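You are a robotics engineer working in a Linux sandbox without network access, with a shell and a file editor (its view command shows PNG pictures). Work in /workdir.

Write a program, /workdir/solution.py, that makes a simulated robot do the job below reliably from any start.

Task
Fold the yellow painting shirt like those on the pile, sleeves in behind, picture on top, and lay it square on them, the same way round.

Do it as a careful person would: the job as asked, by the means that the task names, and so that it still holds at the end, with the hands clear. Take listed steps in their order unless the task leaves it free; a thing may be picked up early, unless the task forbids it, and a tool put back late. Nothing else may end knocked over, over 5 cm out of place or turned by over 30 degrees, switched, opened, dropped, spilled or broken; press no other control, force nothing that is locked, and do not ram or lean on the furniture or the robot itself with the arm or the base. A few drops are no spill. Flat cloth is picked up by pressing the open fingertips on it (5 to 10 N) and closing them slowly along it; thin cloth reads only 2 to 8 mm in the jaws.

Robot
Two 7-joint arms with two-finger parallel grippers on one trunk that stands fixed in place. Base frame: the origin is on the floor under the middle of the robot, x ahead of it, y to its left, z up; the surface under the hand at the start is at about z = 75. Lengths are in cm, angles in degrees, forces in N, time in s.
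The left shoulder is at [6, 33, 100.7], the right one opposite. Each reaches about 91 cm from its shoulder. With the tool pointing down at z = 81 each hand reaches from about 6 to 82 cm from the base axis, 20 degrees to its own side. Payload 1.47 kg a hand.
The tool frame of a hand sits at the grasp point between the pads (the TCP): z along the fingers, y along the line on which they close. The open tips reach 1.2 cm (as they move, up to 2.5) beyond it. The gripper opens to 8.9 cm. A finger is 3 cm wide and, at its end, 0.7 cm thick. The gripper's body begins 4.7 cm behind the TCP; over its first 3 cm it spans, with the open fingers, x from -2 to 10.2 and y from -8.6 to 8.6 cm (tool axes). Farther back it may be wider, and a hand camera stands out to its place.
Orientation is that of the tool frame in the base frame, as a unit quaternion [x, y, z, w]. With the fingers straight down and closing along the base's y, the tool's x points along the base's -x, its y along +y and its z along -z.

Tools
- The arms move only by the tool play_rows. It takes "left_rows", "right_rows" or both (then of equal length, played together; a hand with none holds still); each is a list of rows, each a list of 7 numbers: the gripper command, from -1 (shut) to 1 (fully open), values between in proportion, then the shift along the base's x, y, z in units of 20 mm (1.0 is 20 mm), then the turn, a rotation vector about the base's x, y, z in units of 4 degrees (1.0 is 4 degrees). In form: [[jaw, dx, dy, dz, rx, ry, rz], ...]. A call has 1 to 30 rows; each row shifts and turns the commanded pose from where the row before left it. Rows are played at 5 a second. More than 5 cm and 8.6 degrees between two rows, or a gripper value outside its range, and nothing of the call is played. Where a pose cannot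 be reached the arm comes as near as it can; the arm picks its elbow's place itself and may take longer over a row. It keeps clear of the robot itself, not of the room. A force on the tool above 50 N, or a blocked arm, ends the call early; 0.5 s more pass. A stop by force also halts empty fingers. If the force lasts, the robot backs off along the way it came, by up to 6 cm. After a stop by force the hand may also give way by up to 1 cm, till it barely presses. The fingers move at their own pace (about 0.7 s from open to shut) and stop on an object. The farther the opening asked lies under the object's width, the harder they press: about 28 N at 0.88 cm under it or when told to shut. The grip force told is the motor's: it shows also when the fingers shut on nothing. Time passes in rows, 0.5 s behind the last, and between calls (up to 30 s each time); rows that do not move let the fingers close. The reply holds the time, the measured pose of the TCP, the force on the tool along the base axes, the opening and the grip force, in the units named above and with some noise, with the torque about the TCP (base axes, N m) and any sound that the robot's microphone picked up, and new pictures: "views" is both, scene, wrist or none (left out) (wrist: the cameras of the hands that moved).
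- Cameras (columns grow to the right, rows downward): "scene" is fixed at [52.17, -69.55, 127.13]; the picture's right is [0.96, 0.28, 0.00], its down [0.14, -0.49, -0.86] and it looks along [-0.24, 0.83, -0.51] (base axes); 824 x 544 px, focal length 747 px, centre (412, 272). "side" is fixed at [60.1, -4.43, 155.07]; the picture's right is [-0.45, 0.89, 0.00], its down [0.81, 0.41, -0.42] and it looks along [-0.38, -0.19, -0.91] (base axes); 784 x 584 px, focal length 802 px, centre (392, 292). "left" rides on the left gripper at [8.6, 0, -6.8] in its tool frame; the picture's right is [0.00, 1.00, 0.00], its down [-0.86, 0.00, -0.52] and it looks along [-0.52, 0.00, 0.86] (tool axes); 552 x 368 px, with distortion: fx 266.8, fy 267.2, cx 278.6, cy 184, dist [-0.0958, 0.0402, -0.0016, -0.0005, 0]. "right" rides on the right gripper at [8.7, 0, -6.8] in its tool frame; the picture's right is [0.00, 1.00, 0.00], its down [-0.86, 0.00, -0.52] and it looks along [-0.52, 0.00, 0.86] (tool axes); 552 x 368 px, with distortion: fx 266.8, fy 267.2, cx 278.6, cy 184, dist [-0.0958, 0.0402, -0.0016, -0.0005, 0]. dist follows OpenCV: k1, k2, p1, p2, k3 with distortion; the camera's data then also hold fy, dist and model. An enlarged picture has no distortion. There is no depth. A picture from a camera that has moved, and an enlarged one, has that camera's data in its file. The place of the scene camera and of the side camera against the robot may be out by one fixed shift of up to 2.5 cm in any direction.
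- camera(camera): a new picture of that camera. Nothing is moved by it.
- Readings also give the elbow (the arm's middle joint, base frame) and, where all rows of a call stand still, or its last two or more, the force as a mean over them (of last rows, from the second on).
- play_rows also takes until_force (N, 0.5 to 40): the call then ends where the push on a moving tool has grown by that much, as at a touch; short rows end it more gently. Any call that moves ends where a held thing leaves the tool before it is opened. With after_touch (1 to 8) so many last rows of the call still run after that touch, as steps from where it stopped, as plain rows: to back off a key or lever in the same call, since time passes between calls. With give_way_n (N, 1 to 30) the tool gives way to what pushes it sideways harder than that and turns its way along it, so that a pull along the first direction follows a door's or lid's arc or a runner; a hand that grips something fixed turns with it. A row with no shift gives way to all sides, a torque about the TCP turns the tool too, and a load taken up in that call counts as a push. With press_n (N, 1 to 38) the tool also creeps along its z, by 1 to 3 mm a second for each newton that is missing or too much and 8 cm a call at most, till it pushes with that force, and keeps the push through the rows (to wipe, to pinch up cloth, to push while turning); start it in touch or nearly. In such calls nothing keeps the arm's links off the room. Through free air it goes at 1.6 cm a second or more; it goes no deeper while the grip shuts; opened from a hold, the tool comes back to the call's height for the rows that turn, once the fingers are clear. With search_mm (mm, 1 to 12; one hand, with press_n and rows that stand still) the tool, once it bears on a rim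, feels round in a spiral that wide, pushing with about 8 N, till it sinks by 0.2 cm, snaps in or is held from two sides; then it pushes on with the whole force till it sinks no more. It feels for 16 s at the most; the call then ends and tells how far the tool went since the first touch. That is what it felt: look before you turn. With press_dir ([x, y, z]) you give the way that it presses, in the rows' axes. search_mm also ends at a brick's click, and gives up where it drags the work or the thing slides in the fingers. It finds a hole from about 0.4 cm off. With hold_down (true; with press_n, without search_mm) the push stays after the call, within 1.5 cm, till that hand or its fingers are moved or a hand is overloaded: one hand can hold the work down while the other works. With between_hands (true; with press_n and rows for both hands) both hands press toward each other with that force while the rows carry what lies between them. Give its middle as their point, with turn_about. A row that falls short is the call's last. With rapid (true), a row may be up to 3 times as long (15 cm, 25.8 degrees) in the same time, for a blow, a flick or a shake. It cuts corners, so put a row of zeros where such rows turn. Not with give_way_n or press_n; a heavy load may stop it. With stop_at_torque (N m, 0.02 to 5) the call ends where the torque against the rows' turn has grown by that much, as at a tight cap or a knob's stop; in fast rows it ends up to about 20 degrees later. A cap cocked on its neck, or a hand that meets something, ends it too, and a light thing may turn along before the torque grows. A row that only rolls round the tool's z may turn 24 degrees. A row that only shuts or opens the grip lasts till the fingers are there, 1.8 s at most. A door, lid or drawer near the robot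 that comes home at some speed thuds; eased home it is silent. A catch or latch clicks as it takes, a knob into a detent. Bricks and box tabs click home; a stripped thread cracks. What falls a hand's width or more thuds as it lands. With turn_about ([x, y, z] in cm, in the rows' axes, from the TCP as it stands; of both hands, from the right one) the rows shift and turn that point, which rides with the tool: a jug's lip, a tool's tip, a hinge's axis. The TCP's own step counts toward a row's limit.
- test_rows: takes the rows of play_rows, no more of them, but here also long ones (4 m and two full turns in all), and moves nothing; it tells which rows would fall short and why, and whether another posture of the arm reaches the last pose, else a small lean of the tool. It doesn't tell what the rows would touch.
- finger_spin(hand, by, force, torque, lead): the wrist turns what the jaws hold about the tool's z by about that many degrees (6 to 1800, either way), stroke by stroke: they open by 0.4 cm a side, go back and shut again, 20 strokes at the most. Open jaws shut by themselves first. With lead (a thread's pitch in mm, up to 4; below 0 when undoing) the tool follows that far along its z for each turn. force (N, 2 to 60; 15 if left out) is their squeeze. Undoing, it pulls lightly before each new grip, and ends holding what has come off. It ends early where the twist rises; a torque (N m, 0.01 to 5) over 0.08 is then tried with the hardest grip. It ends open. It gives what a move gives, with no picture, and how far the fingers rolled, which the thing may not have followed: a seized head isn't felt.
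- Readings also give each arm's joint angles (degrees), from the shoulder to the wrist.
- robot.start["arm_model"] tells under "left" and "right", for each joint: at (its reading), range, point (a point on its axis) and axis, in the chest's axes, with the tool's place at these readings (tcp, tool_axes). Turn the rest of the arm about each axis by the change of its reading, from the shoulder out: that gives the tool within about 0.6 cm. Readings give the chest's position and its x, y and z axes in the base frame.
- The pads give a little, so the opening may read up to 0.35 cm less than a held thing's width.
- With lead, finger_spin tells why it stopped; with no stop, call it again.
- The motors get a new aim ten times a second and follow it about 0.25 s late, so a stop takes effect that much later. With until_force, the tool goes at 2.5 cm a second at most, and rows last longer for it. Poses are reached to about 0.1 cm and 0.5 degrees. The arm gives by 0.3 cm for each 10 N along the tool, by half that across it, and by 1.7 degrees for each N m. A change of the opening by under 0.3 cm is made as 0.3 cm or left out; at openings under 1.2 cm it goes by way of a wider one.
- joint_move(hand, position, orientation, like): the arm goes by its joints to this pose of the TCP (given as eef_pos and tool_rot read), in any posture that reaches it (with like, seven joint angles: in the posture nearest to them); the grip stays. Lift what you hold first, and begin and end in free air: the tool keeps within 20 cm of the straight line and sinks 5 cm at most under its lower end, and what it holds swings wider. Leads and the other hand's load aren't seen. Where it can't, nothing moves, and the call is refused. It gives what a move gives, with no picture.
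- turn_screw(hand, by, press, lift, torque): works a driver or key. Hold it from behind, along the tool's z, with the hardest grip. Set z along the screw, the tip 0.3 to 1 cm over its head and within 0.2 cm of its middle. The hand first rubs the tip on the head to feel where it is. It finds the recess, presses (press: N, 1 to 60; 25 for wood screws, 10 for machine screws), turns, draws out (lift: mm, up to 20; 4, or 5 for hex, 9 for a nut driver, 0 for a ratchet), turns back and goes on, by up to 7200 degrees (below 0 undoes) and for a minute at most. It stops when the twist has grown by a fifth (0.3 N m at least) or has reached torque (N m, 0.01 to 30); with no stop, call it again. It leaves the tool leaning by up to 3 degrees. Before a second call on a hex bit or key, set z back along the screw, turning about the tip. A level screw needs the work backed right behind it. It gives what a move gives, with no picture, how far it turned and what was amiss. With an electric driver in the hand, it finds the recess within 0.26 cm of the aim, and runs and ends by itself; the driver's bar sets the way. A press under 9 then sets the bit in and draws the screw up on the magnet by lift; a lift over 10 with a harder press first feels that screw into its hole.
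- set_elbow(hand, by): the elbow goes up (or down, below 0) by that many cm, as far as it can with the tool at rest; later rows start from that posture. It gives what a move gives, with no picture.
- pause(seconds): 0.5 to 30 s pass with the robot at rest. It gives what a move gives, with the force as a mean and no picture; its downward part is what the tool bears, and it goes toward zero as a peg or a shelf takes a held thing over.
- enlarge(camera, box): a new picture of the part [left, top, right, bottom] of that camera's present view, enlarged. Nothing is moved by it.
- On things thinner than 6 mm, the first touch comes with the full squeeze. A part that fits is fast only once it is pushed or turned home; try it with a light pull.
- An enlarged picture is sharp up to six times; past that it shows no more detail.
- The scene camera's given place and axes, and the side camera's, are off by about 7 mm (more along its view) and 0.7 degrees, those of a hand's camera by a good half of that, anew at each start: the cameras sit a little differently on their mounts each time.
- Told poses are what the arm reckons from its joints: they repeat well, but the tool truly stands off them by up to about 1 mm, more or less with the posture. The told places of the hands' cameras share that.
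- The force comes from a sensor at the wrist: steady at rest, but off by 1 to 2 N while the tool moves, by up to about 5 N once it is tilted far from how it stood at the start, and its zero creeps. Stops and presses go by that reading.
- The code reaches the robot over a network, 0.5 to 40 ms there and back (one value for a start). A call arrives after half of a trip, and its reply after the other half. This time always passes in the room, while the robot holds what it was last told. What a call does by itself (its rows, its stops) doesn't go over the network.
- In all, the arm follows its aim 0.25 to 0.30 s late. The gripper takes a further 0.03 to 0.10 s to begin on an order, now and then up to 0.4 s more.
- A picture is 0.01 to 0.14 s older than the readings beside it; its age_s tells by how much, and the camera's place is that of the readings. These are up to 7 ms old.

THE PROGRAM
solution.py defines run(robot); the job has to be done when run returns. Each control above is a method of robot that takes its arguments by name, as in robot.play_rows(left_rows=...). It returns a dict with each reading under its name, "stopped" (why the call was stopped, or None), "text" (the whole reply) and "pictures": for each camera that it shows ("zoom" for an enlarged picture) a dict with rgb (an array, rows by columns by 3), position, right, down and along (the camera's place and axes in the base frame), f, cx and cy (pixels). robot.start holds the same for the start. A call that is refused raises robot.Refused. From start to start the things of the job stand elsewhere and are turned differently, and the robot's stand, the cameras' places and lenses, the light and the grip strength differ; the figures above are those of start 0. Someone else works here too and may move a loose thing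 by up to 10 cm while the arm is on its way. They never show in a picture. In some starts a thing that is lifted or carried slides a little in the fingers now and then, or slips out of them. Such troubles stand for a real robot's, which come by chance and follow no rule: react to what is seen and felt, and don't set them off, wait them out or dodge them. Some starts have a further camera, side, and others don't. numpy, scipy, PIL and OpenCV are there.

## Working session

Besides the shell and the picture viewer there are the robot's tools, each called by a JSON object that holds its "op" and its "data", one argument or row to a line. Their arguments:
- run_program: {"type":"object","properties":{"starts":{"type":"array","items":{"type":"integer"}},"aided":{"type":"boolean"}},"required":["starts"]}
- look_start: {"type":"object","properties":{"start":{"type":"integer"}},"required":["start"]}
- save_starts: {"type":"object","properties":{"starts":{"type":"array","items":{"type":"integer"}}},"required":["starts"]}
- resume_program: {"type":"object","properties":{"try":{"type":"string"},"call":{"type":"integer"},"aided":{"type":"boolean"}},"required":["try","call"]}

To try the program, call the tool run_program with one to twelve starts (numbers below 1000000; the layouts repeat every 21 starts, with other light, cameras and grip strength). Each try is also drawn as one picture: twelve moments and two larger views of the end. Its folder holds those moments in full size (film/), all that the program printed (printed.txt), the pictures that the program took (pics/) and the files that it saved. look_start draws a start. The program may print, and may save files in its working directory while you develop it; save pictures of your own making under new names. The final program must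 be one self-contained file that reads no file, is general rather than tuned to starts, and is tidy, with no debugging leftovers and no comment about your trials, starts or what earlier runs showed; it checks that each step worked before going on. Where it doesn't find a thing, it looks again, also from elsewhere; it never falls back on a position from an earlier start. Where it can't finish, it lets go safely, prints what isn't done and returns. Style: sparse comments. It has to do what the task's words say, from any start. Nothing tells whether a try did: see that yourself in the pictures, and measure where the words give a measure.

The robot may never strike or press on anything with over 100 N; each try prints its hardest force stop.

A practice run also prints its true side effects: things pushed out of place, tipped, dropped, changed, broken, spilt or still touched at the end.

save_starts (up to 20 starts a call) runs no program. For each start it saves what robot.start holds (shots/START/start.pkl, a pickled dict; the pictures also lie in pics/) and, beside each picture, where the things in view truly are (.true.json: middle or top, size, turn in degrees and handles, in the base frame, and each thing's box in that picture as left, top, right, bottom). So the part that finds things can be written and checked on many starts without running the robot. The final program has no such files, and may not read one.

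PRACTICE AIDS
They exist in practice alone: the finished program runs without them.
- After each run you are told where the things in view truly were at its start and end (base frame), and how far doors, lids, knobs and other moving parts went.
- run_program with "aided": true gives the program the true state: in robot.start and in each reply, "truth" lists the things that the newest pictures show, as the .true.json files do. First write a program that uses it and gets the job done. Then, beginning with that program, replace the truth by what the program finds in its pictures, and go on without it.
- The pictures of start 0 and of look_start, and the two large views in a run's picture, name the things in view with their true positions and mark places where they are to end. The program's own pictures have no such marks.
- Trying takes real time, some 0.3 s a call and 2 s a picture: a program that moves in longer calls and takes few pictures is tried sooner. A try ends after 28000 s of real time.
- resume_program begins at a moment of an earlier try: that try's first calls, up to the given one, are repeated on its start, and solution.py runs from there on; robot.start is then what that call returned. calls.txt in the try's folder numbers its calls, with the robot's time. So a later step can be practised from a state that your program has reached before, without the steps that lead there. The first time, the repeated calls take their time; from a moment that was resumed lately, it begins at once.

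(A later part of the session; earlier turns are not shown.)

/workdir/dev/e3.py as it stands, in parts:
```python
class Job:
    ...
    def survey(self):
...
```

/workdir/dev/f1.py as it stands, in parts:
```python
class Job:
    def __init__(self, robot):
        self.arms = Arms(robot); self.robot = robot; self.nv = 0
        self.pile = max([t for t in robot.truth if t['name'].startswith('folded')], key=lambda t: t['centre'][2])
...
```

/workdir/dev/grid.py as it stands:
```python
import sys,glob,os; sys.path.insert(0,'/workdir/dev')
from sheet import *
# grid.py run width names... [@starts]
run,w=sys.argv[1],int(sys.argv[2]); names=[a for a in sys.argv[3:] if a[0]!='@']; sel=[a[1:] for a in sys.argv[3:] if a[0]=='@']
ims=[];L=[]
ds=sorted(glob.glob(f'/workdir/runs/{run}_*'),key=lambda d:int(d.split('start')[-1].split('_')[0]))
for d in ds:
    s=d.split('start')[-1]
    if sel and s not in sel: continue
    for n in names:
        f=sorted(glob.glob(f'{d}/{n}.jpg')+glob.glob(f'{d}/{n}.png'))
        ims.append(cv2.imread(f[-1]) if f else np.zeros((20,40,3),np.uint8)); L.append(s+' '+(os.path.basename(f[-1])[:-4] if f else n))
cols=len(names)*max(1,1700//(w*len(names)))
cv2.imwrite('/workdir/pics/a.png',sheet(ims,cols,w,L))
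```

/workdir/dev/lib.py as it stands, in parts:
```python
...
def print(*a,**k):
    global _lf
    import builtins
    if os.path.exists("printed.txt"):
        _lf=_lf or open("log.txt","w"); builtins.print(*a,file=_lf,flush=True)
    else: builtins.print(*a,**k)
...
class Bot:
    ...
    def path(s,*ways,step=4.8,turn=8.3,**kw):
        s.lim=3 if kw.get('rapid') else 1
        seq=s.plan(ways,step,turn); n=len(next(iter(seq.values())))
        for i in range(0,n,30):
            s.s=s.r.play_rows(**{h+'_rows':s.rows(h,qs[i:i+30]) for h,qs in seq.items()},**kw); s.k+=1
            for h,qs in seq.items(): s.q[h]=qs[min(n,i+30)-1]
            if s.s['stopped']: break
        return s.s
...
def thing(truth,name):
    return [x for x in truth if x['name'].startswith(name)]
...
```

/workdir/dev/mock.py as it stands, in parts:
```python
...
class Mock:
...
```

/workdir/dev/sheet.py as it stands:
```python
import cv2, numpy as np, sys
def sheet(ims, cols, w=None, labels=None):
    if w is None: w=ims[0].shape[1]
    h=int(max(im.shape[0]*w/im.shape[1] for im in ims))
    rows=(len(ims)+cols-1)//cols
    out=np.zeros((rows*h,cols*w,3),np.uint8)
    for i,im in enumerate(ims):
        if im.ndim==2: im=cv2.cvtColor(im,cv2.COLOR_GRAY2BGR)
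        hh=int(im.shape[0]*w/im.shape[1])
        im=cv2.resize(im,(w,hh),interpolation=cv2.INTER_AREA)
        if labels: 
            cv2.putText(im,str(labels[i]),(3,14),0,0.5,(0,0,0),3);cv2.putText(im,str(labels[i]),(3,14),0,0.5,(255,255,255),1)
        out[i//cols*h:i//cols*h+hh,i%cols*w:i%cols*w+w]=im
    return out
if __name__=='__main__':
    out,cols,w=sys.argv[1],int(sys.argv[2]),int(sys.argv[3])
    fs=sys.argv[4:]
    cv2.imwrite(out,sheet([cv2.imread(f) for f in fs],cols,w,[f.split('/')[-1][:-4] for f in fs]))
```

{"op": "resume_program", "data": {
  "try": "008_start8",
  "call": 36,
  "aided": true
}}

```text
start 8: the program ran to its end; ended at 119 s after 0 calls; force stops 0; side effects: none; picture: runs/009_start8/film.png
truly, at the start (base frame, cm): yellow painting shirt middle [38.5, -8.7, 77.6], its own corners (two of the hem, then the upper outer ends) [[39.9, -10.1, 75.1], [39.1, -3.4, 75.1], [38.5, 0.8, 75.5], [41.7, -18.1, 75.1]], the middle of its top edge [43.1, 1.8, 75.1], 24% lying open; folded painting shirt middle [48.8, -54.3, 78.1], turned -96.0 degrees; folded painting shirt middle [49.8, -54.6, 76.0], turned -99.0 degrees
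truly, at the end (base frame, cm): yellow painting shirt middle [51.6, -9.6, 75.4], its own corners (two of the hem, then the upper outer ends) [[30.6, -25.4, 75.3], [29.9, 6.2, 75.9], [60.0, 10.2, 75.1], [61.7, -29.5, 75.1]], the middle of its top edge [71.4, -9.3, 75.2], 96% lying open
EXC ValueError('max() iterable argument is empty')
```

```bash
ls /workdir/runs | tail -3
```

```text
008_start8
008_start9
009_start8
```

```bash
cd /workdir && sed -i "s/self.arms = Arms(robot); self.robot = robot; self.nv = 0$/self.arms = Arms(robot); self.robot = robot; self.nv = 0; self.arms.picture('right')/" dev/f1.py && cat dev/core.py dev/dbg.py dev/f1.py > solution.py
```

```text
(no output)
```

{"op": "resume_program", "data": {
  "try": "008_start8",
  "call": 36,
  "aided": true
}}

```text
start 8: the program ran to its end; ended at 119 s after 1 calls; force stops 0; side effects: none; picture: runs/010_start8/film.png
truly, at the start (base frame, cm): yellow painting shirt middle [38.5, -8.7, 77.6], its own corners (two of the hem, then the upper outer ends) [[39.9, -10.1, 75.1], [39.1, -3.4, 75.1], [38.5, 0.8, 75.5], [41.7, -18.1, 75.1]], the middle of its top edge [43.1, 1.8, 75.1], 24% lying open; folded painting shirt middle [48.8, -54.3, 78.1], turned -96.0 degrees; folded painting shirt middle [49.8, -54.6, 76.0], turned -99.0 degrees
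truly, at the end (base frame, cm): yellow painting shirt middle [51.6, -9.6, 75.4], its own corners (two of the hem, then the upper outer ends) [[30.6, -25.4, 75.3], [29.9, 6.2, 75.9], [60.0, 10.2, 75.1], [61.7, -29.5, 75.1]], the middle of its top edge [71.4, -9.3, 75.2], 96% lying open
EXC ValueError('max() iterable argument is empty')
```

```bash
cd /workdir; cut -c1-250 runs/010_start8/log.txt | sed 's/ J\[[^]]*\]//g'; python3 dev/grid.py 010 560 v01 v02 v03 v04 v05 v06; python3 - <<'E'
import sys,glob; sys.path.insert(0,'/workdir/dev')
from sheet import *
cv2.imwrite('/workdir/pics/a.png',sheet([cv2.imread(f) for f in sorted(glob.glob('/workdir/runs/010_start8/v*.jpg'))],3,540,list('123456')))
E
```

```text
Traceback (most recent call last):
  File "solution.py", line 397, in run
    try: f(Spy(robot))
         ~^^^^^^^^^^^^
  File "solution.py", line 442, in run
    j = Job(robot); a = j.arms
  File "solution.py", line 405, in __init__
    self.pile = max([t for t in robot.truth if t['name'].startswith('folded')], key=lambda t: t['centre'][2])
                ~~~^^^^^^^^^^^^^^^^^^^^^^^^^^^^^^^^^^^^^^^^^^^^^^^^^^^^^^^^^^^^^^^^^^^^^^^^^^^^^^^^^^^^^^^^^^
ValueError: max() iterable argument is empty
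Traceback (most recent call last):
  File "<stdin>", line 3, in <module>
  File "/workdir/dev/sheet.py", line 4, in sheet
    h=int(max(im.shape[0]*w/im.shape[1] for im in ims))
          ~~~^^^^^^^^^^^^^^^^^^^^^^^^^^^^^^^^^^^^^^^^^
ValueError: max() iterable argument is empty
```

View /workdir/pics/a.png

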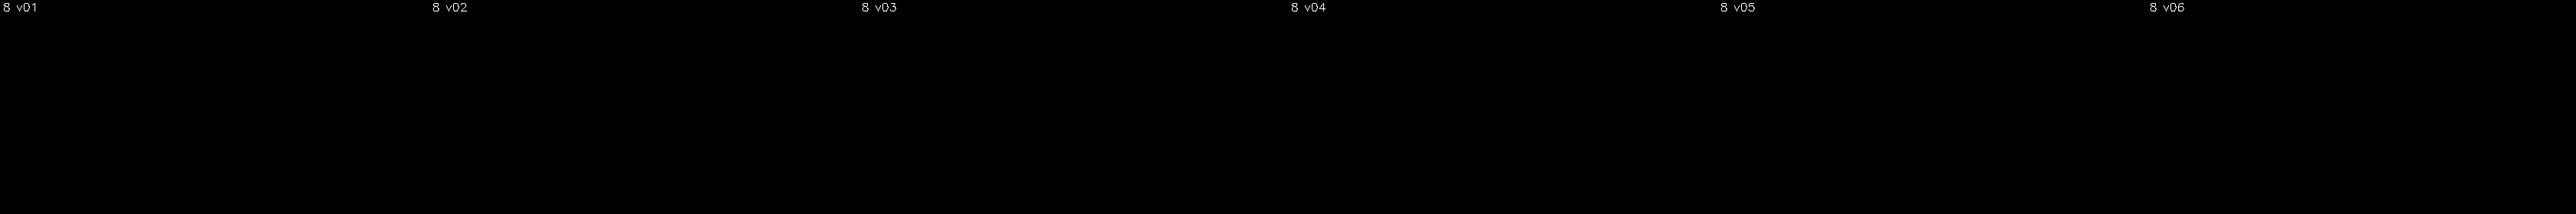

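```bash
cd /workdir && sed -i "s/^        self.pile = max(\[t for t.*$/        self.pile = dict(centre=[48.8, -54.3, 78.1], yaw=-96.0)/" dev/f1.py && cat dev/core.py dev/dbg.py dev/f1.py > solution.py; cat > dev/show.py <<'E'
import sys,glob,os; sys.path.insert(0,'/workdir/dev')
from sheet import *
# show.py rundir-prefix cols width globs...
d=sorted(glob.glob(f'/workdir/runs/{sys.argv[1]}*'))[0]
fs=[f for g in sys.argv[4:] for f in sorted(glob.glob(f'{d}/{g}.jpg')+glob.glob(f'{d}/{g}.png'))]
cv2.imwrite('/workdir/pics/a.png',sheet([cv2.imread(f) for f in fs],int(sys.argv[2]),int(sys.argv[3]),[os.path.basename(f)[:-4] for f in fs]))
E
```

```text
(no output)
```

{"op": "resume_program", "data": {
  "try": "008_start8",
  "call": 36,
  "aided": true
}}

```text
start 8: the program ran to its end; ended at 202 s after 53 calls; force stops 0; side effects: none; picture: runs/011_start8/film.png
truly, at the start (base frame, cm): yellow painting shirt middle [38.5, -8.7, 77.6], its own corners (two of the hem, then the upper outer ends) [[39.9, -10.1, 75.1], [39.1, -3.4, 75.1], [38.5, 0.8, 75.5], [41.7, -18.1, 75.1]], the middle of its top edge [43.1, 1.8, 75.1], 24% lying open; folded painting shirt middle [48.8, -54.3, 78.1], turned -96.0 degrees; folded painting shirt middle [49.8, -54.6, 76.0], turned -99.0 degrees
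truly, at the end (base frame, cm): yellow painting shirt middle [62.5, -10.5, 76.7], its own corners (two of the hem, then the upper outer ends) [[67.6, -16.8, 80.3], [65.8, -8.5, 81.2], [59.7, -11.3, 76.6], [62.8, -12.4, 77.4]], the middle of its top edge [71.5, -9.0, 75.2], 21% lying open; folded painting shirt middle [48.8, -54.3, 78.1], turned -96.0 degrees; folded painting shirt middle [49.8, -54.6, 76.0], turned -99.0 degrees
```

```bash
cd /workdir; cut -c1-330 runs/011_start8/log.txt | sed 's/ J\[[^]]*\]//g'; python3 dev/show.py 011 3 520 'v*'
```

```text
#2 look t=121.1(+2.0,3r) R=4 |l [ 33.   44.9 113. ] e=0.1 F[0.2 0.1 0.1] w=5.04 |r [ 45.7 -12.2 120.9] e=0.1 F[-0.1 -0.1  0.4] w=8.88 
LOOK 1 call 3 {'centre': [51.6, -9.6, 75.4], 'corners': [[29.9, 6.2, 75.9], [30.0, -25.1, 76.0], [64.5, -30.6, 76.1], [65.6, 9.2, 75.6]], 'top_z': 78.0, 'own_corners': [[30.6, -25.4, 75.3], [29.9, 6.2, 75.9], [60.0, 10.2, 75.1], [61.7, -29.5, 75.1]], 'lies_open': 0.96, 'neck': [71.4, -9.3, 75.2]}
pinch 1.5004640145795534 {'right': (array([32.3,  4.2, 77.5]), 0, array([0., 0.])), 'left': (array([61.1,  8.6, 77.5]), 0, array([0., 0.]))}
#6 pinch t=125.5(+4.4,16r) R=20 |l [61.1  8.6 77.9] e=0.0 F[-0.1  0.1 -0.1] w=4.0 |r [32.3  4.2 77.8] e=0.1 F[-0.4 -0.2  0.6] w=4.0 
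#7 pinch t=127.7(+2.2,7r) R=40 |l [61.4  7.  77.7] e=0.3 F[0.9 1.1 6.5] w=0.53 |r [32.4  2.7 77.7] e=0.2 F[ 0.6 -0.3  6.8] w=0.36 
#8 arc t=129.2(+1.5,5r) R=52 |l [61.1 -0.6 84. ] e=0.6 F[ 0.2  0.2 -0.2] w=0.53 |r [32.3 -1.  81.3] e=0.3 F[ 0.2 -0.4  0.3] w=0.36 
#10 arc t=130.9(+1.7,5r) R=66 |l [61.2 -8.4 78.4] e=0.1 F[-0.3  0.3  0.4] w=0.53 |r [32.5 -4.4 78.5] e=0.1 F[-0.1  0.   3. ] w=0.36 
#12 arc t=132.2(+1.3,3r) R=75 |l [61.2 -8.5 86.5] e=0.1 F[0.2 0.  0.1] w=3.53 |r [32.4 -4.4 86.5] e=0.0 F[-0.3 -0.2  0.4] w=3.44 
#13 look t=136.4(+4.2,14r) R=83 |l [ 33.   45.1 113. ] e=0.1 F[0.  0.1 0.2] w=3.53 |r [ 45.8 -12.2 120.9] e=0.1 F[ 0.1 -0.2  0.6] w=8.88 
LOOK 2 call 14 {'centre': [51.4, -12.8, 75.5], 'corners': [[28.7, -1.2, 75.2], [29.9, -25.2, 76.0], [64.5, -30.6, 76.1], [70.8, -1.5, 75.4]], 'top_z': 78.1, 'own_corners': [[30.5, -25.5, 75.3], [28.9, -6.6, 77.8], [59.4, -11.9, 77.0], [61.7, -29.5, 75.1]], 'lies_open': 0.72, 'neck': [71.3, -9.1, 75.2]}
pinch 1.2208116985834196 {'right': (array([ 59.4, -27.4,  77.5]), 0, array([0., 0.]))}
#15 pinch t=139.8(+3.4,13r) R=89 |r [ 59.4 -27.4  77.8] e=0.1 F[0.  0.1 1.2] w=4.03 
#16 pinch t=141.7(+1.9,7r) R=102 |r [ 59.6 -25.9  77.8] e=0.2 F[-0.6 -1.8  7. ] w=0.59 
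#17 arc t=143.3(+1.6,5r) R=112 |r [ 59.2 -18.1  84.4] e=0.5 F[ 0.  -0.4  0.3] w=0.59 
#19 arc t=145.0(+1.7,5r) R=124 |r [ 59.3 -10.4  79. ] e=0.0 F[-0.3 -0.5  1.5] w=0.59 
#21 arc t=146.2(+1.2,3r) R=132 |r [ 59.2 -10.4  87. ] e=0.1 F[-0.2 -0.5 -0.2] w=3.47 
#22 look t=149.1(+2.9,8r) R=136 |l [ 32.9  45.1 113. ] e=0.1 F[0.  0.2 0. ] w=3.53 |r [ 45.9 -12.3 120.8] e=0.1 F[0.2 0.3 0.4] w=8.88 
LOOK 3 call 23 {'centre': [51.6, -10.3, 75.9], 'corners': [[28.8, -1.5, 75.2], [32.9, -24.2, 75.2], [70.5, -17.5, 76.0], [70.8, -1.5, 75.4]], 'top_z': 79.8, 'own_corners': [[33.8, -25.0, 75.2], [29.1, -6.9, 77.8], [59.2, -11.1, 76.6], [62.2, -12.2, 77.1]], 'lies_open': 0.51, 'neck': [71.3, -9.2, 75.2]}
pinch 12.525385086086853 {'right': (array([ 32.6, -23.4,  77.8]), 0, array([-15. ,  -0.1]))}
#24 pinch t=152.9(+3.8,12r) R=145 |r [ 32.6 -23.3  78.2] e=0.1 F[-0.2 -0.6  0.7] w=4.03 
#25 pinch t=154.9(+2.0,7r) R=155 |r [ 32.7 -21.7  77.9] e=0.3 F[-0.2 -2.2  8.4] w=0.28 
#26 arc t=156.4(+1.5,5r) R=163 |r [ 32.4 -18.2  81.5] e=0.3 F[-0.7  0.1  0.7] w=0.28 
#28 arc t=158.0(+1.6,5r) R=171 |r [ 32.5 -14.8  78.5] e=0.0 F[-0.4 -0.3  1.6] w=0.28 
#30 arc t=159.2(+1.2,3r) R=177 |r [ 32.5 -14.8  86.4] e=0.1 F[-0.5 -0.4  0.4] w=3.47 
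#31 look t=161.5(+2.3,8r) R=182 |l [ 33.  45. 113.] e=0.1 F[ 0.1 -0.1 -0.3] w=3.53 |r [ 45.9 -12.3 120.8] e=0.0 F[-0.4  0.   0.4] w=8.88 
LOOK 4 call 32 {'centre': [51.5, -10.3, 75.9], 'corners': [[28.3, -2.7, 75.2], [29.4, -18.2, 75.5], [70.5, -17.4, 76.0], [70.7, -1.5, 75.4]], 'top_z': 79.8, 'own_corners': [[32.5, -16.4, 77.6], [28.8, -8.0, 77.8], [59.1, -11.1, 76.6], [62.1, -12.2, 77.1]], 'lies_open': 0.48, 'neck': [71.2, -9.1, 75.2]}
pinch 105.18971307054508 {'left': (array([32.4, -2.6, 77.5]), -45, array([ 0., -0.])), 'right': (array([ 32.6, -16.8,  77.9]), 120, array([-14.7,  25. ]))}
#33 pinch t=165.6(+4.1,17r) R=189 |l [32.4 -2.7 77.8] e=0.1 F[0.5 0.5 1.8] w=4.12 |r [ 32.6 -16.8  78.3] e=0.1 F[-0.8  0.   2.6] w=3.95 
#34 pinch t=167.6(+2.0,7r) R=201 |l [34.  -2.9 77.9] e=0.2 F[-1.5 -0.9  5.4] w=0.36 |r [ 34.2 -16.5  78.2] e=0.3 F[-2.5  1.6 11.2] w=0.48 
#35 arc t=169.9(+2.3,8r) R=219 |l [50.9 -2.3 92.2] e=0.5 F[ 0.  -0.5 -0.4] w=0.36 |r [ 50.9 -16.6  92.4] e=0.5 F[-0.5  0.2  0.4] w=0.48 
#37 arc t=172.2(+2.3,8r) R=238 |l [67.7 -2.4 79.5] e=0.1 F[ 0.  -0.2 -0.4] w=0.36 |r [ 67.8 -16.2  79.5] e=0.1 F[-0.8  0.4  2. ] w=0.48 
#39 arc t=173.7(+1.5,3r) R=249 |l [67.8 -2.4 87.6] e=0.1 F[0.1 0.  0.3] w=3.44 |r [ 67.8 -16.3  87.4] e=0.1 F[-0.6  0.  -0.2] w=3.47 
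#40 look t=177.8(+4.1,14r) R=256 |l [ 33.1  44.9 113.1] e=0.2 F[0.2 0.1 0. ] w=3.44 |r [ 54.6 -11.8 110.9] e=0.0 F[-0.4 -0.1  0.6] w=8.88 
LOOK 5 call 41 {'centre': [62.8, -10.4, 76.7], 'corners': [[55.0, -1.8, 76.0], [54.6, -18.2, 77.7], [71.4, -17.1, 77.7], [70.8, -1.4, 75.4]], 'top_z': 81.1, 'own_corners': [[68.3, -16.6, 80.2], [66.0, -8.3, 81.1], [59.8, -11.2, 76.6], [62.9, -12.3, 77.2]], 'lies_open': 0.2, 'neck': [71.4, -9.0, 75.2]}
pinch 4.304600396877183 {'right': (array([53.2, -9.4, 79. ]), -90, array([ 0., -0.]))}
#42 pinch t=182.2(+4.4,19r) R=266 |r [53.3 -9.4 79.4] e=0.1 F[-0.2 -0.4  0.6] w=4.0 
#43 pinch t=184.2(+2.0,7r) R=280 |r [54.9 -9.4 78.3] e=1.1 F[-0.6 -0.2  1.7] w=0.0 
#44 run t=187.3(+3.1,13r) R=294 |r [ 68.9  -9.3 106.2] e=0.1 F[-0.2 -0.1  0.3] w=0.0 
#46 run t=192.3(+5.0,22r) R=300 |r [ 59.7 -55.4 104.2] e=0.1 F[ 0.1 -0.2  0.5] w=0.0 
#48 run t=196.3(+4.0,17r) R=305 |r [ 39.9 -53.5  83.2] e=0.2 F[-0.2 -0.2  0.3] w=0.0 
#50 run t=197.6(+1.3,4r) R=308 |r [ 39.8 -53.5  93.2] e=0.1 F[-0.3 -0.1  0.2] w=4.0 
#51 look t=201.8(+4.2,14r) R=312 |l [ 32.9  44.9 112.9] e=0.2 F[0.2 0.2 0. ] w=3.44 |r [ 43.4 -51.5 110.8] e=0.1 F[-0.1 -0.2  0. ] w=8.88 
LOOK 6 call 52 {'centre': [62.5, -10.5, 76.7], 'corners': [[53.9, -18.1, 77.1], [70.9, -17.6, 75.7], [70.9, -1.4, 75.4], [54.8, -1.7, 75.7]], 'top_z': 81.2, 'own_corners': [[67.6, -16.8, 80.3], [65.8, -8.5, 81.2], [59.7, -11.3, 76.6], [62.8, -12.4, 77.4]], 'lies_open': 0.21, 'neck': [71.5, -9.0, 75.2]}
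```

View /workdir/pics/a.png

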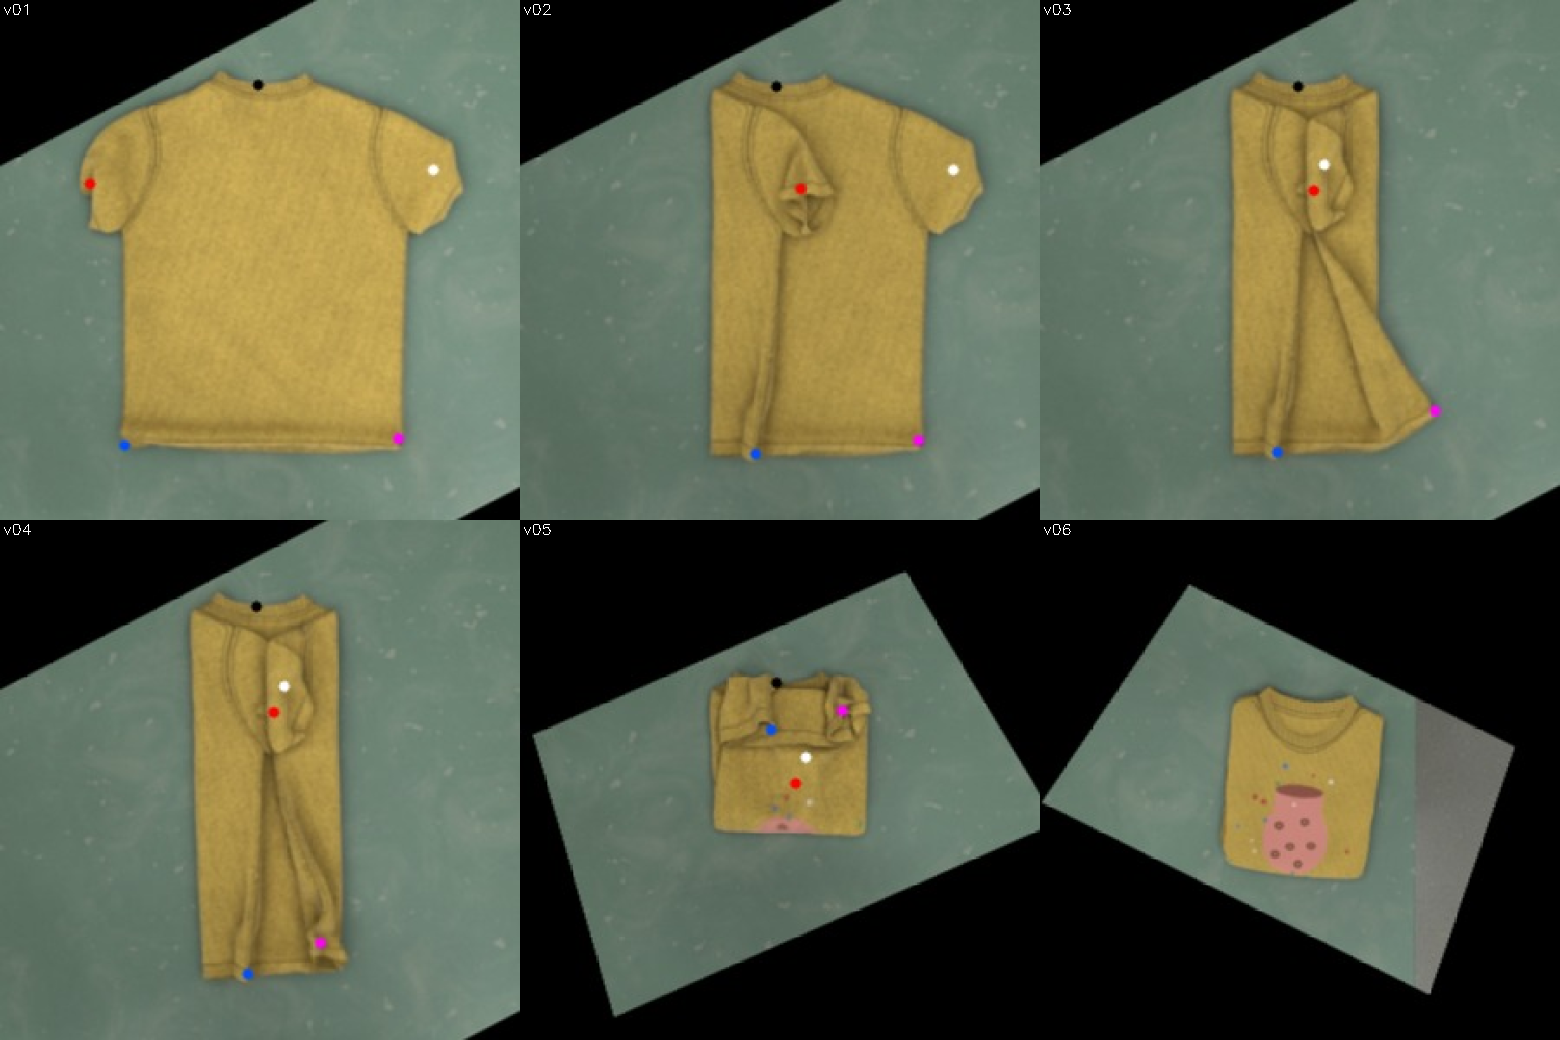

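```bash
cd /workdir; ls runs/011_start8/*.jpg runs/011_start8/film | tr '\n' ' '; python3 dev/show.py 011 3 560 p004 p005 p009 p011 p020 p036 p038 p041 p045
```

```text
runs/011_start8/p001.jpg runs/011_start8/p003.jpg runs/011_start8/p004.jpg runs/011_start8/p005.jpg runs/011_start8/p009.jpg runs/011_start8/p011.jpg runs/011_start8/p014.jpg runs/011_start8/p018.jpg runs/011_start8/p020.jpg runs/011_start8/p023.jpg runs/011_start8/p027.jpg runs/011_start8/p029.jpg runs/011_start8/p032.jpg runs/011_start8/p036.jpg runs/011_start8/p038.jpg runs/011_start8/p041.jpg runs/011_start8/p045.jpg runs/011_start8/p047.jpg runs/011_start8/p049.jpg runs/011_start8/p052.jpg runs/011_start8/p053.jpg runs/011_start8/v01.jpg runs/011_start8/v02.jpg runs/011_start8/v03.jpg runs/011_start8/v04.jpg runs/011_start8/v05.jpg runs/011_start8/v06.jpg  runs/011_start8/film: 00_116s.png 01_129s.png 02_131s.png 03_143s.png 04_153s.png 05_156s.png 06_168s.png 07_170s.png 08_182s.png 09_192s.png 10_196s.png 11_202s.png 
```

View /workdir/pics/a.png

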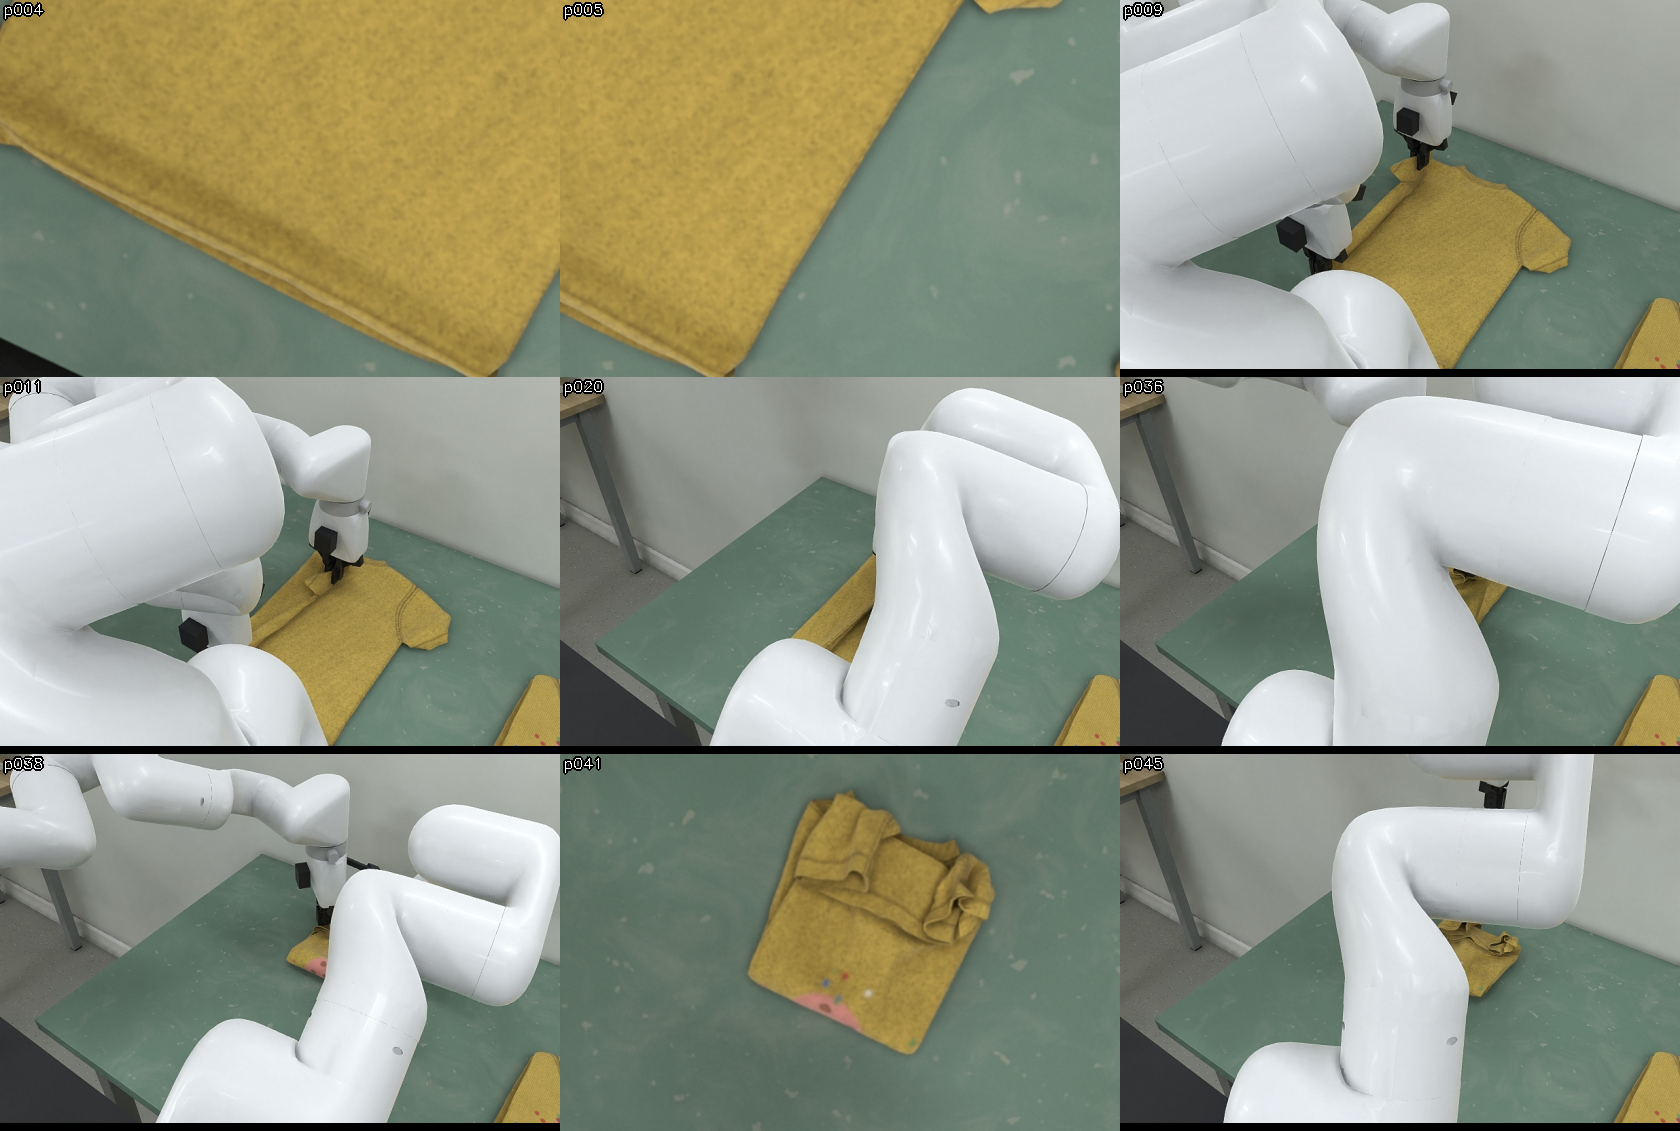

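```bash
cd /workdir; cat > /tmp/l.py <<'E'
import sys,os; sys.path.insert(0,'/workdir/dev')
from mock import *
ims=[]
for n in range(21):
    r=Mock(n); sh=thing(r.things,'yellow')[0]
    print(n, r.table, 'pile',r.pile['centre'][:2], round(r.pile['yaw']+90), 'heap', sh['centre'][:2], 'side' in r.start['pictures'])
E
python3 /tmp/l.py; python3 - <<'E'
import sys,glob; sys.path.insert(0,'/workdir/dev')
from sheet import *
fs=sorted(glob.glob('/workdir/runs/008_*/survey.jpg'))
cv2.imwrite('/workdir/pics/a.png',sheet([cv2.imread(f)[150:750,:] for f in fs],4,420,[f.split('/')[3] for f in fs]))
E
```

```text
0 [20, 85, -75, 21] pile [36.0, -58.2] -5 heap [46.1, -20.8] True
1 [19, 84, -70, 26] pile [37.6, -41.8] 21 heap [50.0, -8.1] True
2 [34, 99, -80, 16] pile [53.4, -51.9] 8 heap [65.3, -19.6] True
3 [34, 99, -41, 55] pile [69.0, -5.6] 34 heap [62.6, 30.8] True
4 [30, 95, -77, 19] pile [46.8, -56.5] 7 heap [57.9, -21.3] True
5 [23, 88, -69, 27] pile [41.9, -52.3] 13 heap [57.0, -15.6] True
6 [30, 95, -70, 26] pile [59.0, -48.6] -10 heap [59.6, -7.1] True
7 [30, 95, -60, 36] pile [45.2, -34.8] 7 heap [51.5, 2.8] True
8 [18, 83, -69, 27] pile [48.8, -54.3] -6 heap [38.5, -8.7] True
9 [18, 83, -58, 38] pile [44.8, -38.0] -12 heap [48.9, 2.9] True
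10 [36, 101, -38, 58] pile [53.3, -13.2] -24 heap [62.5, 28.9] True
11 [28, 93, -47, 49] pile [62.6, -22.8] -16 heap [59.0, 11.9] True
12 [36, 101, -85, 11] pile [60.4, -63.8] 11 heap [60.1, -31.1] True
13 [35, 100, -70, 26] pile [62.3, -43.4] 30 heap [55.2, -16.3] True
14 [40, 105, -60, 36] pile [63.0, -31.0] 17 heap [62.7, -1.0] True
15 [30, 95, -66, 30] pile [55.1, -41.5] 20 heap [55.9, -3.0] True
16 [35, 100, -85, 11] pile [67.0, -63.4] -26 heap [67.2, -29.5] True
17 [27, 92, -65, 31] pile [48.2, -43.4] 8 heap [54.3, -10.6] True
18 [31, 96, -76, 20] pile [50.5, -45.3] -2 heap [59.8, -12.2] True
19 [20, 85, -71, 25] pile [37.9, -39.9] 4 heap [49.5, -11.5] True
20 [20, 85, -55, 41] pile [46.5, -22.1] 31 heap [45.9, 4.6] True
```

View /workdir/pics/a.png

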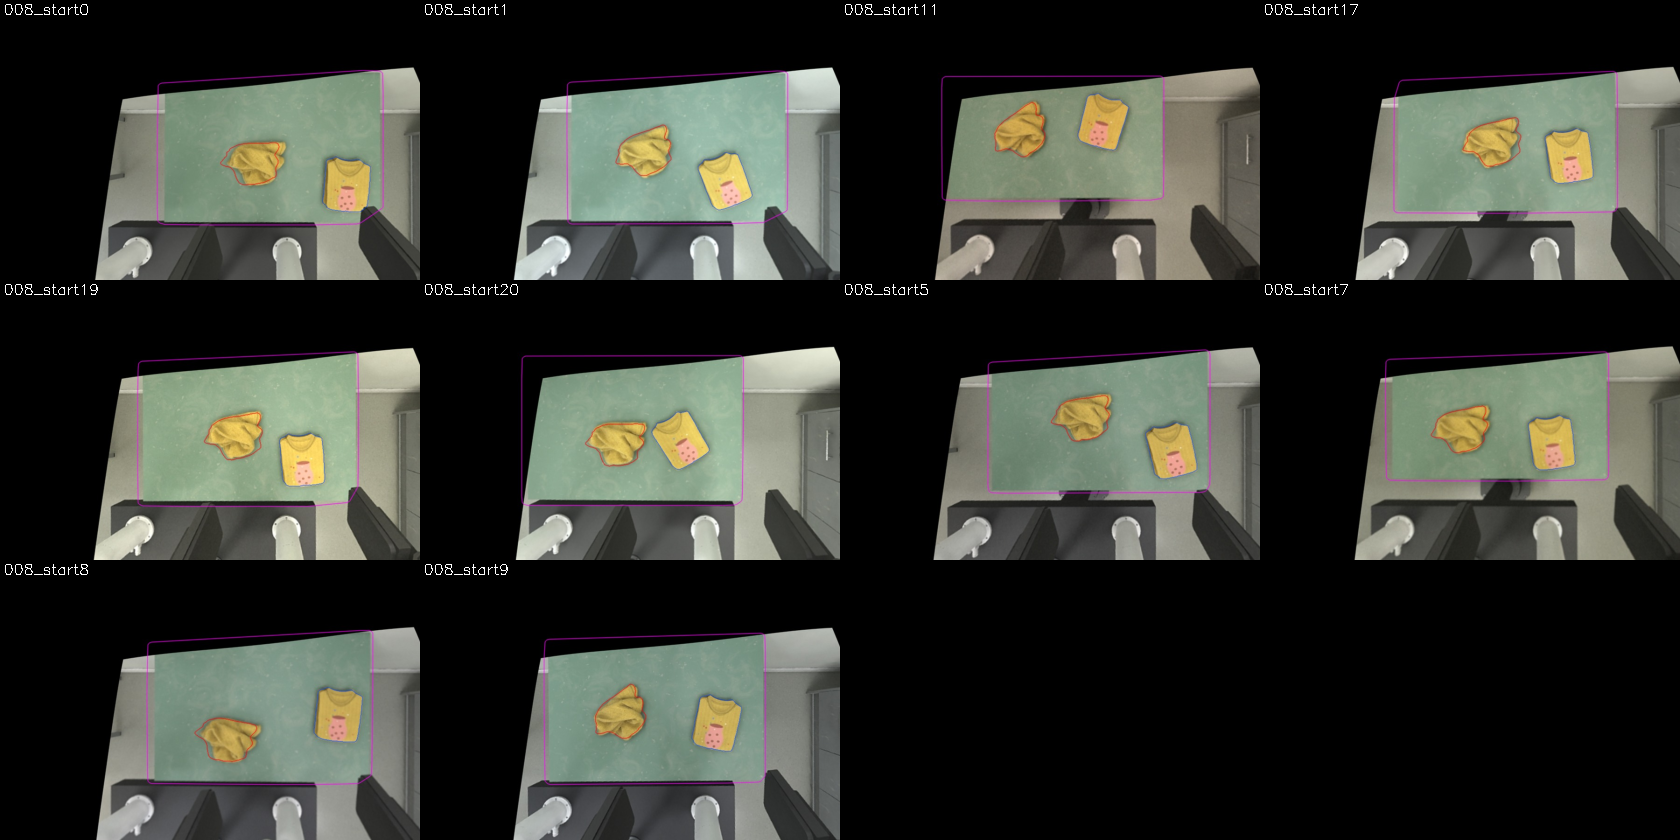

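```bash
cd /workdir; for s in 0 1 5 7 11 17 19 20; do echo == $s; grep -E '^#.*(pinch|lay)' runs/008_start$s/log.txt | python3 -c "
import sys,re
out=[]
for l in sys.stdin:
    w=re.findall(r'w=([\d.]+)',l); z=re.findall(r'\|[lr] \[\s*([-\d.]+)\s+([-\d.]+)\s+([-\d.]+)',l); F=re.findall(r'F\[\s*([-\d.]+)\s+([-\d.]+)\s+([-\d.]+)',l)
    k=l.split()[0]
    if float(w[0])<1.5 or float(w[1])<1.5: out.append(f\"{k} {w[0]}/{w[1]}\"+(f\" z{z[0][2]}/{z[1][2]} F{F[0][2]}/{F[1][2]}\" if 'pinch' in l else '')+(' S' if 'STOP' in l else ''))
    elif 'lay' in l: print('  ',' | '.join(out)); out=[]
    elif 'STOP' in l: out.append(l[:20]+l[l.index('STOP'):].strip())
"; done
```

```text
== 0
   #7 0.4/0.8 z77.6/77.8 F6.8/7. | #8 0.4/0.68 | #9 0.4/0.48 S
   #15 0.6/0.32 z78./77.5 F7./7.7 | #16 0.36/0.32 | #17 0.36/0.32 S
   #23 0.68/0.72 z77.8/77.6 F6.9/7. | #24 0.4/0.32 | #25 0.4/0.32 S
   #31 0.72/0.36 z77.9/77.6 F7.1/7.4 | #32 0.4/0.36 | #33 0.4/0.36 S
== 1
   #7 0.64/0.7 z77.9/78. F6.3/7.1 | #8 0.35/0.64 | #9 0.35/0.61 S
   #15 0.64/0.67 z77.7/77.9 F7.5/7. | #16 0.38/0.67 | #17 0.38/0.64 S
   #23 0.61/0.64 z77.8/77.9 F7.3/7.2 | #24 0.58/0.32 | #25 0.0/0.32 S
   #31 0.67/0.35 z78.2/77.8 F7.1/7.6 | #32 0.35/0.35 | #33 0.35/0.35 S
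== 5
   #7 0.36/0.76 z77.5/78. F7./6. | #8 0.36/0.67 | #9 0.36/0.48 S
   #15 0.13/0.36 z77.8/77.7 F7.7/7.5 | #16 0.08/0.36 | #17 0.0/0.36 S
   #23 0.63/0.61 z77.9/77.8 F8./6.8 | #24 0.36/0.57 | #25 0.36/0.0 S
   #31 0.67/0.63 z78.2/77.9 F6.7/6.6 | #32 0.4/0.27 | #33 0.4/0.27 S
== 7
   #7 0.62/0.74 z77.7/77.8 F8./6.3 | #8 0.39/0.62 | #9 0.39/0.59 S
   #15 0.51/0.27 z77.9/77.6 F7.4/6.7 | #16 0.51/0.27 | #17 0.51/0.27 S
   #23 1.09/1.13 z85.8/86.8 F0.2/0.4 | #24 0.0/0.0 | #25 0.0/0.0 | #26 0.0/0.0 | #27 0.0/0.0
   #33 0.0/0.0 z86.1/86.5 F0.1/0.6 | #34 0.0/0.0 | #35 0.0/0.0 | #36 0.0/0.0 | #37 0.0/0.0
== 11
   #7 0.52/0.68 z77.9/78. F7./6. | #8 0.48/0.64 | #9 0.4/0.64 S
   #15 0.52/0.36 z77.7/78.6 F7.2/7.1 | #16 0.44/0.33 | #17 0.44/0.0 S
== 17
   #7 0.48/0.72 z77.5/78. F8.3/7. | #8 0.48/0.63 | #9 0.0/0.63 S
   #15 0.81/0.69 z78./78.1 F7.1/7.1 | #16 0.72/0.63 | #17 0.69/0.63 S
   #23 0.48/0.24 z77.9/77.8 F6.3/6.4 | #24 0.45/0.24 | #25 0.45/0.24 S
   #31 0.51/0.24 z77.8/77.6 F6.8/5.9 | #32 0.48/0.24 | #33 0.0/0.24 S
== 19
   #7 0.47/0.66 z77.7/77.9 F7.6/6.4 | #8 0.43/0.55 | #9 0.43/0.55 S
   #15 0.51/0.43 z77.8/77.7 F8./7. | #16 0.47/0.27 | #17 0.47/0.27 S
   #23 0.31/0.59 z77.6/77.8 F6.4/7.3 | #24 0.31/0.55 | #25 0.31/0.55 S
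   #31 0.47/0.47 z77.9/77.9 F7.1/7.1 | #32 0.27/0.27 | #33 0.27/0.27 S
== 20
   #7 0.35/0.76 z77.6/78. F6.5/6.7 | #8 0.35/0.65 | #9 0.35/0.0 S
   #15 0.68/0.32 z78./78. F7./8.3 | #16 0.59/0.27 | #17 0.59/0.27 S
   #23 0.27/0.76 z77.8/78. F7.4/7. | #24 0.27/0.65 | #25 0.27/0.0 S
```

```bash
cd /workdir; grep -E '^(#2[123] |#3[123] |pinch)' runs/008_start7/log.txt | cut -c1-330
```

```text
pinch {'left': (array([48.4, 14.6, 77.5]), 100, array([-0.,  0.])), 'right': (array([52.8, -6.6, 77.5]), -80, array([ 0., -0.]))}
pinch {'left': (array([46.6, 21.8, 77.5]), -71, array([ 0., -0.])), 'right': (array([55.9, -6. , 77.5]), -71, array([ 0., -0.]))}
pinch {'left': (array([33.5, 24.4, 77.8]), -8, array([-14.9,   2. ])), 'right': (array([56.2, 21.5, 77.9]), 112, array([-11. ,  26.8]))}
#22 pinch t=67.0(+5.1,22r) R=508 |l [34.3 23.4 89.2] e=11.1 F[-0.1  0.   0.3] w=4.29 J[10,-17,7,146,5,65,4] |r [54.1 15.3 89.3] e=12.9 F[0.  0.2 0.4] w=4.13 J[175,-78,-92,73,-59,73,-34] 
#23 pinch t=70.2(+3.2,12r) R=513 |l [33.4 23.6 85.8] e=3.6 F[0.1 0.  0.2] w=1.09 J[10,-14,8,149,5,60,6] |r [53.8 16.5 86.8] e=2.8 F[0.1 0.1 0.4] w=1.13 J[176,-82,-92,73,-61,70,-47] 
pinch {'left': (array([33.4, 24.5, 77.8]), -8, array([-14.9,   2. ])), 'right': (array([56.2, 21.5, 77.9]), 112, array([-11. ,  26.8]))}
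#32 pinch t=107.5(+5.0,22r) R=570 |l [34.2 23.6 89.3] e=11.2 F[-0.2 -0.1 -0.2] w=4.25 J[12,-18,4,146,4,65,5] |r [54.1 15.3 89.2] e=12.8 F[-0.3  0.1  0.3] w=4.13 J[175,-78,-92,73,-59,73,-34] 
#33 pinch t=110.7(+3.2,12r) R=574 |l [33.4 23.6 86.1] e=3.3 F[-0.1  0.   0.1] w=0.0 J[12,-14,5,148,4,60,7] |r [53.6 16.5 86.5] e=3.1 F[-0.2  0.   0.6] w=0.0 J[176,-82,-92,74,-61,69,-47] 
```

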